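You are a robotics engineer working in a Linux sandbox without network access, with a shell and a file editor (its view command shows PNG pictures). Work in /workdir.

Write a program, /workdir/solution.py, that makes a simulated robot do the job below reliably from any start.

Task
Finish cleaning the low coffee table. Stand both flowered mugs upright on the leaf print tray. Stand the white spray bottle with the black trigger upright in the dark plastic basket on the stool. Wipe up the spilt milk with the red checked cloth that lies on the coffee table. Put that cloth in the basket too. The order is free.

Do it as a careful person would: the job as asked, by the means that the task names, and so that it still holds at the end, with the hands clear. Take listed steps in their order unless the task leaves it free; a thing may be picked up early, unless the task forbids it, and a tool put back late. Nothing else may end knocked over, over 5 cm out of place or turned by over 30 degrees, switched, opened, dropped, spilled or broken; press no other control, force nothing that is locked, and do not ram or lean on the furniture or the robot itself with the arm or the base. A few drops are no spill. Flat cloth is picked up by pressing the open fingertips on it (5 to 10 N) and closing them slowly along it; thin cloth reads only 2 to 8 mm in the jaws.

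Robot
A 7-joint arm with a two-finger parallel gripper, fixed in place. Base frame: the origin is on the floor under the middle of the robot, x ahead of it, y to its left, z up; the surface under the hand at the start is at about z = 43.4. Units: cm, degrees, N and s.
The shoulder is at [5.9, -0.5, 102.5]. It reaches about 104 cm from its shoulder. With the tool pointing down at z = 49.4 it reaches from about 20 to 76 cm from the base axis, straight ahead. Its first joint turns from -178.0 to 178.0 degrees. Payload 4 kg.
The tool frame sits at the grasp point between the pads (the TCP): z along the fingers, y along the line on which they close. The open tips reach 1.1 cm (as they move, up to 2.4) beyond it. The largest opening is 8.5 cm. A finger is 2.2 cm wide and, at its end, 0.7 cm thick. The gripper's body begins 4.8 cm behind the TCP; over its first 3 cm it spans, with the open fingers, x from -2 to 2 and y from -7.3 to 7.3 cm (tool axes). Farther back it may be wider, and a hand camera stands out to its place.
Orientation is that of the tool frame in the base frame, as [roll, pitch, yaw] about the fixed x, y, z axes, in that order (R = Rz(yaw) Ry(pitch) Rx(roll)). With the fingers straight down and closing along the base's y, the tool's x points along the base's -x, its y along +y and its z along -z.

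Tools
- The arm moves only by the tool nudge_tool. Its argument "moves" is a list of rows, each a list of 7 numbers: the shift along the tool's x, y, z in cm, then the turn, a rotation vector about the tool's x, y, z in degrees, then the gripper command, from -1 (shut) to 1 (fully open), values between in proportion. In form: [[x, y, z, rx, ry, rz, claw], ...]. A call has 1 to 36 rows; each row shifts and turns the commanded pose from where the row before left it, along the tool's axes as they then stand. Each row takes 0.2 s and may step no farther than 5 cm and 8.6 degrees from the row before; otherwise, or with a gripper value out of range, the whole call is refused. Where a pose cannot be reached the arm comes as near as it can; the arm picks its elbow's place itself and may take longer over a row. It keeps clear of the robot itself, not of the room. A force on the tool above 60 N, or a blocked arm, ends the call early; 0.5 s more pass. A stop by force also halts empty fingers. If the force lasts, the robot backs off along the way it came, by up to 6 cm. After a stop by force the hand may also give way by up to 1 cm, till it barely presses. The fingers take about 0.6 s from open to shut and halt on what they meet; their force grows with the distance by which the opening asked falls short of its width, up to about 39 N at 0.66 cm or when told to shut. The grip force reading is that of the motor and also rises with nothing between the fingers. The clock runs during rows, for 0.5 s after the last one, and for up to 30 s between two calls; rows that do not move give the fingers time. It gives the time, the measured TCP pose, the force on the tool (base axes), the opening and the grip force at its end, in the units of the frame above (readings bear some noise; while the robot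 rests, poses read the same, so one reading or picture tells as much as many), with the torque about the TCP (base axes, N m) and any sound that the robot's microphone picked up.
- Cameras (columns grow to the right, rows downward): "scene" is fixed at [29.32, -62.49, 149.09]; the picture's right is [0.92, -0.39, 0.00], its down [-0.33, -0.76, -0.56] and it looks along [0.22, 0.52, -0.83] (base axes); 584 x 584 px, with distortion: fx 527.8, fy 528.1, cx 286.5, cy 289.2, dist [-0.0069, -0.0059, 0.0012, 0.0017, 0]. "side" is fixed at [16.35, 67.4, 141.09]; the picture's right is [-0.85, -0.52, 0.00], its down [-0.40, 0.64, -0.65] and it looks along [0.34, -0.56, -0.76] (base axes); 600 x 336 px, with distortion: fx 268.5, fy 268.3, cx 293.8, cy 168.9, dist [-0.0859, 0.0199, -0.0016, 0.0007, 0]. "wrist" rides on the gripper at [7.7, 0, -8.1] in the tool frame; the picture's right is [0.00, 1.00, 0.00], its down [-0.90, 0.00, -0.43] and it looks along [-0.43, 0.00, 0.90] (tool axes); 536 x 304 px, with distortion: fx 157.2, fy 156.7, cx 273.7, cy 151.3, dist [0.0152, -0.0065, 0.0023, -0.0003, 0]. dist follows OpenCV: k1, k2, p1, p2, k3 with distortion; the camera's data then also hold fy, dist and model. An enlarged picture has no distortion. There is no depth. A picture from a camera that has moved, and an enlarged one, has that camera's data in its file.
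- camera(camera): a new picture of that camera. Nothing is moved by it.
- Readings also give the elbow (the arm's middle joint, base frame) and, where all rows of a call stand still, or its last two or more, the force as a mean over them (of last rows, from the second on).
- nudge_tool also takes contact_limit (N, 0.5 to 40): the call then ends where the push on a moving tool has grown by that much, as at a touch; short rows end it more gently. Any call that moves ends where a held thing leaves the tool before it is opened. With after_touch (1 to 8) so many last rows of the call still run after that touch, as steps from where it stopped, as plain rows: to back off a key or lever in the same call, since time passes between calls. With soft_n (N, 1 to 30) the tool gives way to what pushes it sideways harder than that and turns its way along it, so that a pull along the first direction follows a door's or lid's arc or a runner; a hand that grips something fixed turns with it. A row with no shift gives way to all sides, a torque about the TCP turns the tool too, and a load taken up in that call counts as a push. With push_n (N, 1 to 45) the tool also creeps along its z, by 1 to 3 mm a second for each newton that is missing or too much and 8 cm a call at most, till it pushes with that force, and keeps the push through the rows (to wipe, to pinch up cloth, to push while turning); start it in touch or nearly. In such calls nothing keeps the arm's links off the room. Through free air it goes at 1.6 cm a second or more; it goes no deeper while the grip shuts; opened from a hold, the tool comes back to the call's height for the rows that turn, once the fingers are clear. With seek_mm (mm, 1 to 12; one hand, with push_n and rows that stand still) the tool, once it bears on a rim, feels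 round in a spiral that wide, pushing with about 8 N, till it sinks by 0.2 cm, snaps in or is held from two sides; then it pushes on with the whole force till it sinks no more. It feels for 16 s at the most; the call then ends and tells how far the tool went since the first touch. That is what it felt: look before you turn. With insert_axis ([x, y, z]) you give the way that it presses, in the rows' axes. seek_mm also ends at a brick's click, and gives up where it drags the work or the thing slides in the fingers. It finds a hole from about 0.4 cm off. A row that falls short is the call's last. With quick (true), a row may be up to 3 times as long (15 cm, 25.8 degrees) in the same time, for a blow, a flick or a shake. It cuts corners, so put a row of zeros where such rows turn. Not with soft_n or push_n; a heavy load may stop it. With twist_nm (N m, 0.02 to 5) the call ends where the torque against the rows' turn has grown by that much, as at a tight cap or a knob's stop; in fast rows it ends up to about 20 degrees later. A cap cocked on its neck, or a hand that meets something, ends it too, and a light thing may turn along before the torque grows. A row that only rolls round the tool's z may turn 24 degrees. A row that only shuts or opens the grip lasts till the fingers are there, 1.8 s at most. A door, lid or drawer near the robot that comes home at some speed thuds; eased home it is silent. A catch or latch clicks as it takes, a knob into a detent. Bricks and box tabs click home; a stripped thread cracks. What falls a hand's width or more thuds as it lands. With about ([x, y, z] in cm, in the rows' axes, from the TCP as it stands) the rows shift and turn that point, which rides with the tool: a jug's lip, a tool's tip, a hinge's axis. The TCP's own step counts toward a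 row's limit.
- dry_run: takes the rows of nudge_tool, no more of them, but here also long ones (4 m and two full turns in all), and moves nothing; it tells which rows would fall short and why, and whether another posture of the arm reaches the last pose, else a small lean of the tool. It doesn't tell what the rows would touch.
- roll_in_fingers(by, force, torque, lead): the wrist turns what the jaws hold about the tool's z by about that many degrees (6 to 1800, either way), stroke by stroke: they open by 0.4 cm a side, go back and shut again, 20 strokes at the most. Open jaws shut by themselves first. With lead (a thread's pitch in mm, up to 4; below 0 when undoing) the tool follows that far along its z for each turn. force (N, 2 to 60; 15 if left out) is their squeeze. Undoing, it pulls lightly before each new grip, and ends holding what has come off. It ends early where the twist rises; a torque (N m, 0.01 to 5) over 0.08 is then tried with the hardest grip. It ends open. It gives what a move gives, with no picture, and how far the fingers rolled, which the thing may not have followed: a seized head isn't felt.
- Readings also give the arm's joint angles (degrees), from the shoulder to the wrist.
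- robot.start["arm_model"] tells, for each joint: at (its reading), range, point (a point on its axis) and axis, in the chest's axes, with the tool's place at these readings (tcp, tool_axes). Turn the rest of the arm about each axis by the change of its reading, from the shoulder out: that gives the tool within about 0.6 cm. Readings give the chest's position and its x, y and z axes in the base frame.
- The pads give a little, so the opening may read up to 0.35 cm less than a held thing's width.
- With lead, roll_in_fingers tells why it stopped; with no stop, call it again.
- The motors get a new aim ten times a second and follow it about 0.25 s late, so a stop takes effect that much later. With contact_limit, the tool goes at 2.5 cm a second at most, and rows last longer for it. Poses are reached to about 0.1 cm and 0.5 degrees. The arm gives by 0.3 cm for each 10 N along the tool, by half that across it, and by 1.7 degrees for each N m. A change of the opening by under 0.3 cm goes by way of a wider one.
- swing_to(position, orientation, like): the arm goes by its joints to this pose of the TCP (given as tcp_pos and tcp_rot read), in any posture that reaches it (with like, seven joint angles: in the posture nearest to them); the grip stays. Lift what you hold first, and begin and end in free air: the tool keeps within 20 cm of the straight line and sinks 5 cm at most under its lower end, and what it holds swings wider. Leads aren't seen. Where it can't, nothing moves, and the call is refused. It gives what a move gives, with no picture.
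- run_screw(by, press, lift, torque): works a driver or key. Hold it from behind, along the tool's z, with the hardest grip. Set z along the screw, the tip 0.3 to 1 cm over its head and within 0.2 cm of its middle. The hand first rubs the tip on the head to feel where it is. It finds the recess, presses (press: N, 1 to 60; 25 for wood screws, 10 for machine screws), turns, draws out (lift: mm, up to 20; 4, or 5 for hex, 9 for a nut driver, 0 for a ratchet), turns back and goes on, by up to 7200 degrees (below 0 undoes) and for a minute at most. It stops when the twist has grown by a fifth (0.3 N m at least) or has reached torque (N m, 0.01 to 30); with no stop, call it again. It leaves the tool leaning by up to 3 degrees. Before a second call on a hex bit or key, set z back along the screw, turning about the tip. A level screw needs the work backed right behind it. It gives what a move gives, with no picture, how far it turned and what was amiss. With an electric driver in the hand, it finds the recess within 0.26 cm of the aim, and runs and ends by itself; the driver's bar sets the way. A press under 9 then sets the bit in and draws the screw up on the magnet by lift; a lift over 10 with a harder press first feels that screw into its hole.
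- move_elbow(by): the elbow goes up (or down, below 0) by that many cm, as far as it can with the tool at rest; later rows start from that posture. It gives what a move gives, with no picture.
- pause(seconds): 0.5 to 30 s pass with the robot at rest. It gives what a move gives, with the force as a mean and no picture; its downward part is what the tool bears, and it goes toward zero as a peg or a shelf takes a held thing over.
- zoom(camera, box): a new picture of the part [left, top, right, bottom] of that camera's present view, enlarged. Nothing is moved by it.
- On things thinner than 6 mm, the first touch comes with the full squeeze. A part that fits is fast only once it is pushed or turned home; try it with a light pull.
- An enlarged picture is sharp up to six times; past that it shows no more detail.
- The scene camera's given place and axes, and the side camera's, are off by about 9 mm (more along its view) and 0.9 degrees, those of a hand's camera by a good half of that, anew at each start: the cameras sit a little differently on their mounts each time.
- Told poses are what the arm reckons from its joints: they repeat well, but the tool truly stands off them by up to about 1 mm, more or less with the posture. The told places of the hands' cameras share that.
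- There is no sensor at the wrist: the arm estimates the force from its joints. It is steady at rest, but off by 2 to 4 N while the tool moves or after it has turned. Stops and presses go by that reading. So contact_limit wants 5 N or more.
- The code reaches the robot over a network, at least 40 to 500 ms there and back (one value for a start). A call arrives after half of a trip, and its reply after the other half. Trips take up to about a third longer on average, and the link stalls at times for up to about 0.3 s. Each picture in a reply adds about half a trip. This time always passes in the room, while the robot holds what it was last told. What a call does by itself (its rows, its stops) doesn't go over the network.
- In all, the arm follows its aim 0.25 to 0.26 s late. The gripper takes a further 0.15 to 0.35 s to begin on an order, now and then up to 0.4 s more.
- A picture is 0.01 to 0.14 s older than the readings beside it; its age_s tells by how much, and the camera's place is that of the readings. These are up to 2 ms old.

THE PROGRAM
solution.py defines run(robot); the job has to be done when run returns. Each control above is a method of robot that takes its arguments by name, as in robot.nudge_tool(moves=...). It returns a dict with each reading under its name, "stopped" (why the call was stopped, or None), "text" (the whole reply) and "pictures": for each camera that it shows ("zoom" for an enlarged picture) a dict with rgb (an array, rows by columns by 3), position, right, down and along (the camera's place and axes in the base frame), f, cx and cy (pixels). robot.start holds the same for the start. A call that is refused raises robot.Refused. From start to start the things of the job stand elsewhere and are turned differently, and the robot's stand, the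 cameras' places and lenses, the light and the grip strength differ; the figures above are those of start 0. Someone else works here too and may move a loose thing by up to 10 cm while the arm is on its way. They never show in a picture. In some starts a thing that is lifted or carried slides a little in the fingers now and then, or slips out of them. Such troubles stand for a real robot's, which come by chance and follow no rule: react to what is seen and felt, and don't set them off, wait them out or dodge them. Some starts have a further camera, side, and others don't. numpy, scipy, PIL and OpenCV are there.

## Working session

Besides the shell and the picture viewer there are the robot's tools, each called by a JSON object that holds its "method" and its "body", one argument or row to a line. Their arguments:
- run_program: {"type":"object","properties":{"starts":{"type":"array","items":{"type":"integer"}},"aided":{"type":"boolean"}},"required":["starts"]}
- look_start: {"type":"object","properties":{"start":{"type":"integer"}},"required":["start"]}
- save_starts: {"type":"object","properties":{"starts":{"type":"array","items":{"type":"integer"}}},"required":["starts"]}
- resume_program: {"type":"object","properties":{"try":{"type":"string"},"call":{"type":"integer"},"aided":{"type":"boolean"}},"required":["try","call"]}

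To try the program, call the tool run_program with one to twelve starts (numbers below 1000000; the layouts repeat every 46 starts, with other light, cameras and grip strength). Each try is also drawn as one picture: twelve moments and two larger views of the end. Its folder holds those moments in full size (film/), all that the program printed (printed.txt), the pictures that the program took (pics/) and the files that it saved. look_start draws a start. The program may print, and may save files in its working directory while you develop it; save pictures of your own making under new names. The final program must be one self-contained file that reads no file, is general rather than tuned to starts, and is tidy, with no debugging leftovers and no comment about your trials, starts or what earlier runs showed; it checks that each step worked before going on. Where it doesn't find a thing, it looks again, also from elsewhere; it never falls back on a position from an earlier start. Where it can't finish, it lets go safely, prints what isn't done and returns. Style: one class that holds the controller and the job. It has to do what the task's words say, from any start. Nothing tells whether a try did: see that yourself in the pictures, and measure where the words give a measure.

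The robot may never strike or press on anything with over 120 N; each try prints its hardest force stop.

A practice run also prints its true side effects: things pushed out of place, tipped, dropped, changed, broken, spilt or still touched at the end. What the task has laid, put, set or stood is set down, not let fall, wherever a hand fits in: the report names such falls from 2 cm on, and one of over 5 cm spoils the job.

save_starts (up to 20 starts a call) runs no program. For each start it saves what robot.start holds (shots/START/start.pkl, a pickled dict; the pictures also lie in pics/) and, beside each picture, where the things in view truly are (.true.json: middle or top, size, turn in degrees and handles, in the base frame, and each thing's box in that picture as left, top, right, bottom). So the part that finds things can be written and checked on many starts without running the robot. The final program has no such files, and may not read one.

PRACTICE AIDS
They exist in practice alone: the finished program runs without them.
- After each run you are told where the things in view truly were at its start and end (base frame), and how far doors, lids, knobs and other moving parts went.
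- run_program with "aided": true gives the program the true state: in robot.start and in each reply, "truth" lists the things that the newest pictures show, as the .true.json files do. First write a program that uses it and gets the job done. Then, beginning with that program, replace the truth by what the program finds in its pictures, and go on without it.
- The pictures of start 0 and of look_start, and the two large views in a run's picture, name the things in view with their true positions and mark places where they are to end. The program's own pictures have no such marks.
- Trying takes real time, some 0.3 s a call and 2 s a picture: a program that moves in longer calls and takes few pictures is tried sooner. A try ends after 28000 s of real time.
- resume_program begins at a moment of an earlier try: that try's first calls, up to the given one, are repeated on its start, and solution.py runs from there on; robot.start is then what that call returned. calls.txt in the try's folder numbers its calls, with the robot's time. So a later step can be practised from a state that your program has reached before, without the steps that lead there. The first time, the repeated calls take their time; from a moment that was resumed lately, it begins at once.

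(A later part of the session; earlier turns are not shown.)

View /workdir/dev/a.png

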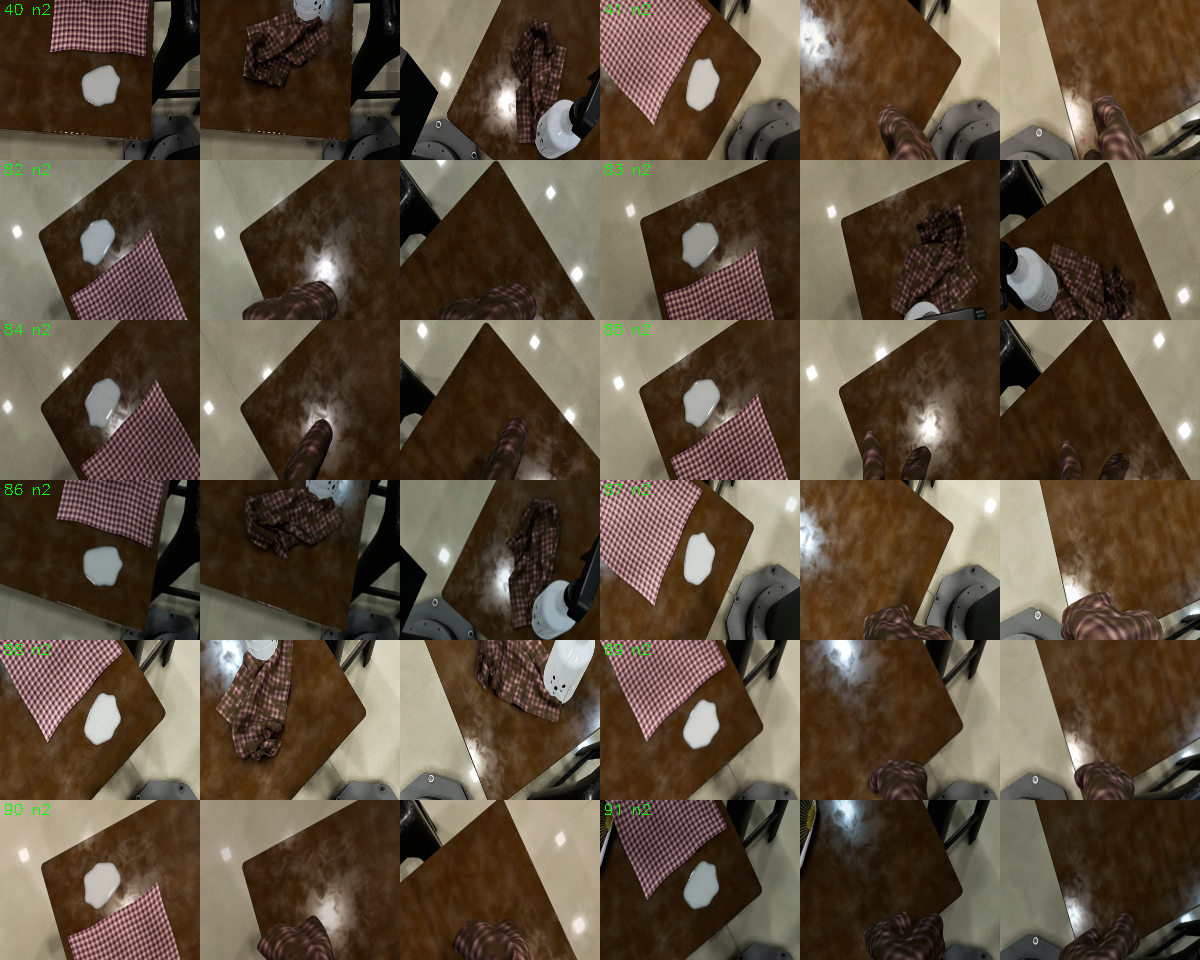

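{"method": "run_program", "body": {
  "starts": [139,140,142,143,144,145,146,147,148,149,150,151]
}}

```text
start 139: the program ran to its end; ended at 382 s after 209 calls; force stops 0; side effects: none; picture: runs/049_start139/film.png
truly, at the start (base frame, cm): flowered mug middle [67.3, -17.5, 47.7], turned -119.0 degrees; leaf print tray top [34.0, -20.8, 43.7], turned -87.0 degrees; flowered mug middle [75.0, 3.1, 47.7], turned -157.0 degrees; spray bottle middle [26.2, 20.0, 52.0], turned 90.0 degrees; plastic basket top [47.8, 50.1, 45.3], turned 92.0 degrees; checked cloth middle [52.8, 15.2, 43.5], its own corners [[66.2, 1.5, 43.5], [66.6, 27.5, 43.5], [40.3, 28.3, 43.5], [39.9, 2.2, 43.5]], 100% lying open; plastic basket middle [47.8, 50.1, 50.7], turned 92.0 degrees; black spray nozzle middle [26.2, 14.1, 64.0], turned to 90.0 degrees (shut 0.0, open 90.0); black spray trigger middle [26.2, 15.2, 60.6], turned to -0.0 degrees (shut 0.0, open 22.0); spray head middle [26.2, 19.2, 54.6], turned 90.0 degrees
truly, at the end (base frame, cm): flowered mug middle [32.2, -14.4, 48.0], turned 167.0 degrees; leaf print tray top [34.0, -20.8, 43.7], turned -87.0 degrees; flowered mug middle [32.6, -27.3, 48.0], turned -179.0 degrees; spray bottle middle [42.8, 50.2, 53.9], turned 54.0 degrees; plastic basket top [47.8, 50.1, 45.3], turned 92.0 degrees; checked cloth middle [51.0, 50.6, 48.0], its own corners [[57.4, 54.2, 45.4], [50.0, 53.0, 45.4], [50.2, 44.5, 45.4], [48.0, 44.9, 45.6]], 17% lying open; plastic basket middle [47.8, 50.1, 50.7], turned 92.0 degrees; leaf print tray middle [34.0, -20.8, 44.2], turned -87.0 degrees
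truly, parts that move: black spray nozzle turns from 0 (shut) to 90 (open) degrees: 90 at the start, 90 to 90 on the way, 90 at the end; black spray trigger turns from 0 (shut) to 22 (open) degrees: -0 at the start, -0 to -0 on the way, -0 at the end

start 140: the program ran to its end; ended at 369 s after 216 calls; force stops 0; side effects: none; picture: runs/049_start140/film.png
truly, at the start (base frame, cm): flowered mug middle [49.6, 47.3, 47.7], turned 169.0 degrees; leaf print tray top [73.3, 42.2, 43.7], turned 78.0 degrees; flowered mug middle [47.8, 32.1, 47.7], turned -41.0 degrees; spray bottle middle [77.0, 7.3, 52.0], turned -90.0 degrees; plastic basket top [62.9, -32.4, 45.3], turned 14.0 degrees; checked cloth middle [57.2, 4.8, 43.5], its own corners [[43.8, 18.5, 43.5], [43.4, -7.5, 43.5], [69.7, -8.3, 43.5], [70.1, 17.8, 43.5]], 100% lying open; plastic basket middle [62.9, -32.4, 50.7], turned 14.0 degrees; black spray nozzle middle [77.0, 13.2, 64.0], turned to 90.0 degrees (shut 0.0, open 90.0); spray head middle [77.0, 8.1, 54.6], turned -90.0 degrees; black spray trigger middle [77.0, 12.1, 60.6], turned to -0.0 degrees (shut 0.0, open 22.0)
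truly, at the end (base frame, cm): flowered mug middle [70.1, 35.7, 48.0], turned -166.0 degrees; leaf print tray top [73.3, 42.2, 43.7], turned 78.0 degrees; flowered mug middle [76.6, 49.6, 48.0], turned 30.0 degrees; spray bottle middle [64.1, -37.3, 53.9], turned 148.0 degrees; plastic basket top [62.9, -32.4, 45.3], turned 14.0 degrees; checked cloth middle [61.5, -28.9, 48.0], its own corners [[57.1, -31.0, 45.4], [57.4, -30.2, 45.8], [64.5, -29.2, 45.5], [63.9, -29.1, 45.5]], 17% lying open; plastic basket middle [62.9, -32.4, 50.7], turned 14.0 degrees; leaf print tray middle [73.3, 42.2, 44.2], turned 78.0 degrees
truly, parts that move: black spray nozzle turns from 0 (shut) to 90 (open) degrees: 90 at the start, 90 to 90 on the way, 90 at the end; black spray trigger turns from 0 (shut) to 22 (open) degrees: -0 at the start, -0 to -0 on the way, -0 at the end

start 142: the program ran to its end; ended at 367 s after 226 calls; force stops 0; side effects: none; picture: runs/049_start142/film.png
truly, at the start (base frame, cm): flowered mug middle [74.1, 18.8, 47.7], turned -126.0 degrees; leaf print tray top [58.9, -9.1, 43.7], turned 130.0 degrees; flowered mug middle [61.1, 37.8, 47.7], turned -78.0 degrees; spray bottle middle [20.4, 26.2, 52.0], turned 135.0 degrees; plastic basket top [0.1, 72.5, 45.3], turned 48.0 degrees; checked cloth middle [26.7, 48.1, 43.5], its own corners [[45.8, 47.9, 43.5], [27.6, 66.5, 43.5], [8.5, 48.5, 43.5], [26.7, 29.8, 43.5]], 100% lying open; plastic basket middle [0.1, 72.5, 50.7], turned 48.0 degrees; black spray nozzle middle [24.6, 22.0, 64.0], turned to 90.0 degrees (shut 0.0, open 90.0); black spray trigger middle [23.8, 22.8, 60.6], turned to -0.0 degrees (shut 0.0, open 22.0); spray head middle [21.0, 25.7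, 54.6], turned 135.0 degrees; leaf print tray middle [58.9, -9.1, 44.2], turned 130.0 degrees
truly, at the end (base frame, cm): flowered mug middle [61.5, -15.4, 48.0], turned -135.0 degrees; leaf print tray top [58.9, -9.1, 43.7], turned 130.0 degrees; flowered mug middle [53.0, -4.8, 48.0], turned -166.0 degrees; spray bottle middle [3.6, 69.1, 53.9], turned 92.0 degrees; plastic basket top [0.1, 72.5, 45.3], turned 48.0 degrees; checked cloth middle [-1.8, 76.5, 47.8], its own corners [[-4.9, 81.7, 45.9], [2.9, 79.8, 45.6], [-3.3, 76.8, 45.9], [-4.3, 70.4, 45.5]], 18% lying open; plastic basket middle [0.1, 72.5, 50.7], turned 48.0 degrees; leaf print tray middle [58.9, -9.1, 44.2], turned 130.0 degrees
truly, parts that move: black spray nozzle turns from 0 (shut) to 90 (open) degrees: 90 at the start, 90 to 90 on the way, 90 at the end; black spray trigger turns from 0 (shut) to 22 (open) degrees: -0 at the start, -0 to -0 on the way, -0 at the end
mug onto the tray: the mug slipped out of the fingers

start 143: the program ran to its end; ended at 371 s after 219 calls; force stops 0; side effects: none; picture: runs/049_start143/film.png
truly, at the start (base frame, cm): flowered mug middle [79.4, 24.6, 47.7], turned -53.0 degrees; leaf print tray top [51.1, -1.6, 43.7], turned -122.0 degrees; flowered mug middle [48.7, 31.8, 47.7], turned 114.0 degrees; spray bottle middle [18.6, 32.7, 52.0], turned 135.0 degrees; plastic basket top [5.3, 65.0, 45.3], turned -39.0 degrees; checked cloth middle [33.4, 41.0, 43.6], its own corners [[52.4, 41.2, 43.5], [34.0, 59.4, 43.5], [15.5, 40.9, 43.6], [33.6, 22.9, 43.5]], 100% lying open; plastic basket middle [5.3, 65.0, 50.7], turned -39.0 degrees; spray head middle [19.1, 32.2, 54.6], turned 135.0 degrees; black spray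 nozzle middle [22.8, 28.5, 64.0], turned to 90.0 degrees (shut 0.0, open 90.0); black spray trigger middle [22.0, 29.4, 60.6], turned to -0.0 degrees (shut 0.0, open 22.0)
truly, at the end (base frame, cm): flowered mug middle [48.4, -8.6, 48.0], turned -61.0 degrees; leaf print tray top [51.1, -1.6, 43.7], turned -122.0 degrees; flowered mug middle [52.7, 4.6, 48.0], turned 151.0 degrees; spray bottle middle [2.4, 61.2, 54.1], turned -156.0 degrees; plastic basket top [5.3, 65.0, 45.3], turned -39.0 degrees; checked cloth middle [5.3, 69.6, 46.8], its own corners [[4.6, 69.1, 45.4], [3.1, 64.3, 45.3], [4.5, 63.8, 45.5], [11.2, 74.3, 46.1]], 18% lying open; plastic basket middle [5.3, 65.0, 50.7], turned -39.0 degrees; black spray nozzle middle [7.5, 63.1, 66.3], turned to 90.0 degrees (shut 0.0, open 90.0); spray head middle [3.0, 61.4, 56.7], turned -156.0 degrees; black spray trigger middle [6.6, 62.8, 62.9], turned to -0.0 degrees (shut 0.0, open 22.0)
truly, parts that move: black spray nozzle turns from 0 (shut) to 90 (open) degrees: 90 at the start, 90 to 90 on the way, 90 at the end; black spray trigger turns from 0 (shut) to 22 (open) degrees: -0 at the start, -0 to -0 on the way, -0 at the end

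start 144: the program ran to its end; ended at 333 s after 201 calls; force stops 0; side effects: none; picture: runs/049_start144/film.png
truly, at the start (base frame, cm): flowered mug middle [48.4, 61.3, 47.7], turned 67.0 degrees; leaf print tray top [65.0, 41.5, 43.7], turned 175.0 degrees; flowered mug middle [36.6, 46.9, 47.7], turned 157.0 degrees; spray bottle middle [72.0, -0.5, 52.0], turned -90.0 degrees; plastic basket top [59.2, -36.2, 45.3], turned 8.0 degrees; checked cloth middle [52.1, -0.2, 43.5], its own corners [[38.8, 13.5, 43.5], [38.4, -12.5, 43.5], [64.7, -13.3, 43.5], [65.1, 12.8, 43.5]], 100% lying open; plastic basket middle [59.2, -36.2, 50.7], turned 8.0 degrees
truly, at the end (base frame, cm): flowered mug middle [58.8, 43.9, 48.0], turned 92.0 degrees; leaf print tray top [65.0, 41.5, 43.7], turned 175.0 degrees; flowered mug middle [72.6, 42.6, 48.0], turned 48.0 degrees; spray bottle middle [58.9, -31.5, 53.9], turned -31.0 degrees; plastic basket top [59.2, -36.2, 45.3], turned 8.0 degrees; checked cloth middle [60.8, -40.1, 47.5], its own corners [[56.6, -36.6, 45.6], [53.9, -33.4, 45.5], [64.7, -41.9, 45.4], [62.9, -43.7, 45.5]], 17% lying open; plastic basket middle [59.2, -36.2, 50.7], turned 8.0 degrees; leaf print tray middle [65.0, 41.5, 44.2], turned 175.0 degrees
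truly, parts that move: black spray nozzle turns from 0 (shut) to 90 (open) degrees: 90 at the start, 90 to 90 on the way, 90 at the end; black spray trigger turns from 0 (shut) to 22 (open) degrees: -0 at the start, -0 to -0 on the way, -0 at the end

start 145: the program ran to its end; ended at 318 s after 195 calls; force stops 0; side effects: none; picture: runs/049_start145/film.png
truly, at the start (base frame, cm): flowered mug middle [68.3, 13.5, 47.7], turned 166.0 degrees; leaf print tray top [78.8, -22.3, 43.7], turned 16.0 degrees; flowered mug middle [52.5, 1.4, 47.7], turned -110.0 degrees; spray bottle middle [52.2, -49.6, 52.0], turned -135.0 degrees; plastic basket top [7.7, -70.1, 45.3], turned -135.0 degrees; checked cloth middle [29.7, -44.0, 43.5], its own corners [[29.9, -24.9, 43.5], [11.2, -43.1, 43.5], [29.3, -62.2, 43.5], [48.0, -44.0, 43.5]], 100% lying open; plastic basket middle [7.7, -70.1, 50.7], turned -135.0 degrees; black spray nozzle middle [56.4, -45.4, 64.0], turned to 90.0 degrees (shut 0.0, open 90.0); spray head middle [52.7, -49.1, 54.6], turned -135.0 degrees; black spray trigger middle [55.6, -46.2, 60.6], turned to -0.0 degrees (shut 0.0, open 22.0)
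truly, at the end (base frame, cm): flowered mug middle [83.9, -19.3, 48.0], turned 126.0 degrees; leaf print tray top [78.9, -22.3, 43.7], turned 16.0 degrees; flowered mug middle [71.1, -23.6, 48.0], turned 177.0 degrees; spray bottle middle [4.1, -66.6, 53.9], turned -92.0 degrees; plastic basket top [7.7, -70.1, 45.3], turned -135.0 degrees; checked cloth middle [9.3, -74.5, 47.8], its own corners [[12.3, -72.8, 45.4], [6.4, -73.2, 45.6], [6.8, -71.5, 45.9], [10.1, -78.1, 45.7]], 19% lying open; plastic basket middle [7.7, -70.1, 50.7], turned -135.0 degrees; leaf print tray middle [78.9, -22.3, 44.2], turned 16.0 degrees
truly, parts that move: black spray nozzle turns from 0 (shut) to 90 (open) degrees: 90 at the start, 90 to 90 on the way, 90 at the end; black spray trigger turns from 0 (shut) to 22 (open) degrees: -0 at the start, -0 to -0 on the way, -0 at the end

start 146: the program ran to its end; ended at 333 s after 206 calls; force stops 0; side effects: none; picture: runs/049_start146/film.png
truly, at the start (base frame, cm): flowered mug middle [48.6, 44.4, 47.7], turned 153.0 degrees; leaf print tray top [71.5, 45.3, 43.7], turned 86.0 degrees; flowered mug middle [49.1, 32.2, 47.7], turned 16.0 degrees; spray bottle middle [82.0, 17.9, 52.0], turned -90.0 degrees; plastic basket top [67.8, -34.4, 45.3], turned 79.0 degrees; checked cloth middle [62.2, 4.8, 43.5], its own corners [[48.8, 18.5, 43.5], [48.4, -7.5, 43.5], [74.7, -8.3, 43.5], [75.1, 17.8, 43.5]], 100% lying open; plastic basket middle [67.8, -34.4, 50.7], turned 79.0 degrees; spray head middle [82.0, 18.7, 54.6], turned -90.0 degrees; black spray nozzle middle [82.0, 23.8, 64.0], turned to 90.0 degrees (shut 0.0, open 90.0); black spray trigger middle [82.0, 22.7, 60.6], turned to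 -0.0 degrees (shut 0.0, open 22.0)
truly, at the end (base frame, cm): flowered mug middle [69.5, 38.1, 48.0], turned -149.0 degrees; leaf print tray top [71.5, 45.3, 43.7], turned 86.0 degrees; flowered mug middle [73.1, 52.7, 48.0], turned 48.0 degrees; spray bottle middle [72.9, -35.6, 53.9], turned 152.0 degrees; plastic basket top [67.8, -34.4, 45.3], turned 79.0 degrees; checked cloth middle [63.6, -33.3, 47.8], its own corners [[65.5, -34.3, 45.9], [57.8, -29.0, 45.8], [64.6, -39.3, 45.4], [64.9, -39.3, 45.5]], 17% lying open; plastic basket middle [67.8, -34.4, 50.7], turned 79.0 degrees; leaf print tray middle [71.5, 45.3, 44.2], turned 86.0 degrees
truly, parts that move: black spray nozzle turns from 0 (shut) to 90 (open) degrees: 90 at the start, 90 to 90 on the way, 90 at the end; black spray trigger turns from 0 (shut) to 22 (open) degrees: -0 at the start, -0 to -0 on the way, -0 at the end

start 147: the program ran to its end; ended at 334 s after 205 calls; force stops 0; side effects: none; picture: runs/049_start147/film.png
truly, at the start (base frame, cm): flowered mug middle [54.7, 38.3, 47.7], turned 98.0 degrees; leaf print tray top [76.2, 23.2, 43.7], turned 95.0 degrees; flowered mug middle [49.3, 13.9, 47.7], turned 7.0 degrees; spray bottle middle [81.3, -10.0, 52.0], turned -90.0 degrees; plastic basket top [62.2, -40.1, 45.3], turned -89.0 degrees; checked cloth middle [57.2, -5.1, 43.5], its own corners [[43.7, 8.5, 43.5], [43.4, -17.5, 43.5], [69.7, -18.2, 43.5], [69.7, 7.5, 44.9]], 100% lying open; plastic basket middle [62.2, -40.1, 50.7], turned -89.0 degrees
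truly, at the end (base frame, cm): flowered mug middle [76.8, 30.8, 48.0], turned 47.0 degrees; leaf print tray top [76.2, 23.2, 43.7], turned 95.0 degrees; flowered mug middle [78.5, 17.2, 48.0], turned 4.0 degrees; spray bottle middle [57.2, -40.1, 53.9], turned -38.0 degrees; plastic basket top [62.2, -40.1, 45.3], turned -89.0 degrees; checked cloth middle [66.6, -40.0, 47.9], its own corners [[66.6, -38.5, 45.5], [62.2, -43.4, 46.0], [69.6, -42.0, 45.6], [70.2, -45.0, 45.4]], 17% lying open; plastic basket middle [62.2, -40.1, 50.7], turned -89.0 degrees; leaf print tray middle [76.2, 23.2, 44.2], turned 95.0 degrees
truly, parts that move: black spray nozzle turns from 0 (shut) to 90 (open) degrees: 90 at the start, 90 to 90 on the way, 90 at the end; black spray trigger turns from 0 (shut) to 22 (open) degrees: -0 at the start, -0 to -0 on the way, -0 at the end

start 148: the program ran to its end; ended at 419 s after 231 calls; force stops 0; side effects: none; picture: runs/049_start148/film.png
truly, at the start (base frame, cm): flowered mug middle [37.2, 56.3, 47.7], turned -126.0 degrees; leaf print tray top [70.1, 48.6, 43.7], turned 151.0 degrees; flowered mug middle [50.3, 12.5, 47.7], turned -84.0 degrees; spray bottle middle [77.0, 2.9, 52.0], turned -90.0 degrees; plastic basket top [59.2, -39.4, 45.3], turned 178.0 degrees; checked cloth middle [56.8, -5.0, 43.5], its own corners [[43.2, 8.2, 43.5], [43.6, -17.7, 43.5], [69.8, -17.5, 43.5], [68.9, 8.3, 43.5]], 100% lying open; plastic basket middle [59.2, -39.4, 50.7], turned 178.0 degrees; black spray nozzle middle [77.0, 8.8, 64.0], turned to 90.0 degrees (shut 0.0, open 90.0); spray head middle [77.0, 3.7, 54.6], turned -90.0 degrees; black spray trigger middle [77.0, 7.7, 60.6], turned to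 -0.0 degrees (shut 0.0, open 22.0)
truly, at the end (base frame, cm): flowered mug middle [63.2, 50.6, 48.0], turned -139.0 degrees; leaf print tray top [70.1, 48.6, 43.7], turned 151.0 degrees; flowered mug middle [75.3, 44.2, 48.0], turned -109.0 degrees; spray bottle middle [59.2, -44.4, 53.9], turned 140.0 degrees; plastic basket top [59.2, -39.4, 45.3], turned 178.0 degrees; checked cloth middle [59.2, -34.5, 47.7], its own corners [[56.1, -32.0, 45.4], [57.3, -31.1, 45.8], [64.9, -33.5, 45.4], [63.9, -35.8, 45.4]], 17% lying open; plastic basket middle [59.2, -39.4, 50.7], turned 178.0 degrees; leaf print tray middle [70.1, 48.6, 44.2], turned 151.0 degrees
truly, parts that move: black spray nozzle turns from 0 (shut) to 90 (open) degrees: 90 at the start, 90 to 90 on the way, 90 at the end; black spray trigger turns from 0 (shut) to 22 (open) degrees: -0 at the start, -0 to -0 on the way, -0 at the end

start 149: the program ran to its end; ended at 386 s after 214 calls; force stops 0; side effects: none; picture: runs/049_start149/film.png
truly, at the start (base frame, cm): flowered mug middle [85.1, 3.0, 47.7], turned -130.0 degrees; leaf print tray top [50.8, 11.2, 43.7], turned -5.0 degrees; flowered mug middle [66.4, 41.9, 47.7], turned -157.0 degrees; spray bottle middle [26.3, 27.4, 52.0], turned 135.0 degrees; plastic basket top [10.3, 62.7, 45.3], turned -138.0 degrees; checked cloth middle [40.8, 41.0, 43.5], its own corners [[59.9, 40.8, 43.5], [41.8, 59.5, 43.5], [22.7, 41.4, 43.5], [40.8, 22.7, 43.5]], 100% lying open; plastic basket middle [10.3, 62.7, 50.7], turned -138.0 degrees; spray head middle [26.8, 26.9, 54.6], turned 135.0 degrees; black spray nozzle middle [30.5, 23.2, 64.0], turned to 90.0 degrees (shut 0.0, open 90.0); black spray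 trigger middle [29.7, 24.0, 60.6], turned to -0.0 degrees (shut 0.0, open 22.0)
truly, at the end (base frame, cm): flowered mug middle [56.9, 8.6, 48.0], turned -98.0 degrees; leaf print tray top [50.8, 11.2, 43.7], turned -5.0 degrees; flowered mug middle [42.7, 11.3, 48.0], turned -163.0 degrees; spray bottle middle [13.4, 59.0, 53.9], turned 82.0 degrees; plastic basket top [10.3, 62.7, 45.3], turned -138.0 degrees; checked cloth middle [7.8, 66.8, 47.3], its own corners [[7.7, 70.8, 45.4], [5.6, 73.0, 45.4], [3.9, 58.5, 45.7], [10.0, 65.2, 45.5]], 19% lying open; plastic basket middle [10.3, 62.7, 50.7], turned -138.0 degrees; black spray nozzle middle [12.6, 53.1, 65.9], turned to 90.0 degrees (shut 0.0, open 90.0); spray head middle [13.3, 58.2, 56.5], turned 82.0 degrees; black spray trigger middle [12.7, 54.2, 62.5], turned to -0.0 degrees (shut 0.0, open 22.0)
truly, parts that move: black spray nozzle turns from 0 (shut) to 90 (open) degrees: 90 at the start, 90 to 90 on the way, 90 at the end; black spray trigger turns from 0 (shut) to 22 (open) degrees: -0 at the start, -0 to -0 on the way, -0 at the end

start 150: the program ran to its end; ended at 360 s after 193 calls; force stops 0; side effects: none; picture: runs/049_start150/film.png
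truly, at the start (base frame, cm): flowered mug middle [52.7, 66.4, 47.7], turned 113.0 degrees; leaf print tray top [75.6, 41.7, 43.7], turned 100.0 degrees; flowered mug middle [43.0, 32.4, 47.7], turned 23.0 degrees; spray bottle middle [85.8, 5.0, 52.0], turned -90.0 degrees; plastic basket top [68.5, -28.5, 45.3], turned 9.0 degrees; checked cloth middle [62.2, 9.8, 43.5], its own corners [[48.8, 23.5, 43.5], [48.4, -2.5, 43.5], [74.7, -3.3, 43.5], [75.1, 22.8, 43.5]], 100% lying open; plastic basket middle [68.5, -28.5, 50.7], turned 9.0 degrees; spray head middle [85.8, 5.8, 54.6], turned -90.0 degrees; black spray nozzle middle [85.8, 10.9, 64.0], turned to 90.0 degrees (shut 0.0, open 90.0)
truly, at the end (base frame, cm): flowered mug middle [75.6, 49.2, 48.0], turned 43.0 degrees; leaf print tray top [75.6, 41.7, 43.7], turned 100.0 degrees; flowered mug middle [78.2, 35.7, 48.0], turned 6.0 degrees; spray bottle middle [69.5, -33.8, 53.9], turned 152.0 degrees; checked cloth middle [67.9, -24.7, 47.7], its own corners [[63.8, -20.8, 45.6], [64.5, -26.0, 45.4], [73.7, -29.9, 45.6], [72.5, -22.8, 46.2]], 21% lying open; plastic basket middle [68.5, -28.5, 50.7], turned 9.0 degrees; leaf print tray middle [75.6, 41.7, 44.2], turned 100.0 degrees
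truly, parts that move: black spray nozzle turns from 0 (shut) to 90 (open) degrees: 90 at the start, 90 to 90 on the way, 90 at the end; black spray trigger turns from 0 (shut) to 22 (open) degrees: -0 at the start, -0 to -0 on the way, -0 at the end

start 151: the program ran to its end; ended at 374 s after 196 calls; force stops 0; side effects: none; picture: runs/049_start151/film.png
truly, at the start (base frame, cm): flowered mug middle [54.1, 52.0, 47.7], turned -47.0 degrees; leaf print tray top [76.8, 21.7, 43.7], turned -5.0 degrees; flowered mug middle [47.0, 26.3, 47.7], turned -29.0 degrees; spray bottle middle [75.7, 0.0, 52.0], turned -90.0 degrees; plastic basket top [65.1, -32.2, 45.3], turned 79.0 degrees; checked cloth middle [62.4, 4.8, 43.8], its own corners [[49.2, 18.4, 43.5], [48.7, -7.6, 43.5], [74.8, -7.8, 43.5], [75.0, 17.3, 43.8]], 100% lying open; plastic basket middle [65.1, -32.2, 50.7], turned 79.0 degrees; spray head middle [75.7, 0.8, 54.6], turned -90.0 degrees; black spray nozzle middle [75.7, 5.9, 64.0], turned to 90.0 degrees (shut 0.0, open 90.0); black spray trigger middle [75.7, 4.8, 60.6], turned to -0.0 degrees (shut 0.0, open 22.0)
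truly, at the end (base frame, cm): flowered mug middle [84.4, 20.4, 48.0], turned -14.0 degrees; leaf print tray top [76.8, 21.7, 43.7], turned -5.0 degrees; flowered mug middle [69.0, 21.2, 48.0], turned -147.0 degrees; spray bottle middle [60.1, -31.8, 54.0], turned 120.0 degrees; plastic basket top [65.1, -32.2, 45.3], turned 79.0 degrees; checked cloth middle [69.0, -33.5, 46.7], its own corners [[67.1, -32.5, 45.4], [67.3, -30.5, 45.4], [56.5, -26.6, 45.4], [69.4, -37.4, 47.1]], 24% lying open; plastic basket middle [65.1, -32.2, 50.7], turned 79.0 degrees; spray head middle [60.4, -32.5, 56.6], turned 120.0 degrees; black spray nozzle middle [62.8, -37.4, 66.0], turned to 90.0 degrees (shut 0.0, open 90.0); black spray trigger middle [62.3, -36.2, 62.6], turned to -0.0 degrees (shut 0.0, open 22.0)
truly, parts that move: black spray nozzle turns from 0 (shut) to 90 (open) degrees: 90 at the start, 90 to 90 on the way, 90 at the end; black spray trigger turns from 0 (shut) to 22 (open) degrees: -0 at the start, -0 to -0 on the way, -0 at the end
```

```bash
cd /workdir/dev; python3 mk.py 049; ls ../runs/049_start139/film; cat > en.py <<'E'
import sys,glob,cv2,numpy as np
T=[]
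for r in sys.argv[1:]:
    for d in sorted(glob.glob(f'../runs/{r}_start*'),key=lambda d:int(d.split('start')[1])):
        f=[f for f in sorted(glob.glob(d+'/film/*')) if f.split('/')[-1][0].isdigit() and f[-3:] in('png','jpg')][-1]
        im=cv2.resize(cv2.imread(f),(320,320),interpolation=cv2.INTER_AREA);cv2.putText(im,d.split('start')[1],(3,16),0,.6,(0,255,0),2);T.append(im)
while len(T)%6:T.append(T[0]*0)
cv2.imwrite('b.png',np.vstack([np.hstack(T[i:i+6]) for i in range(0,len(T),6)]))
E
python3 en.py 048 049
```

```text
00_0s.png
01_20s.png
02_49s.png
03_66s.png
04_88s.png
05_110s.png
06_144s.png
07_172s.png
08_217s.png
09_261s.png
10_339s.png
11_382s.png
```

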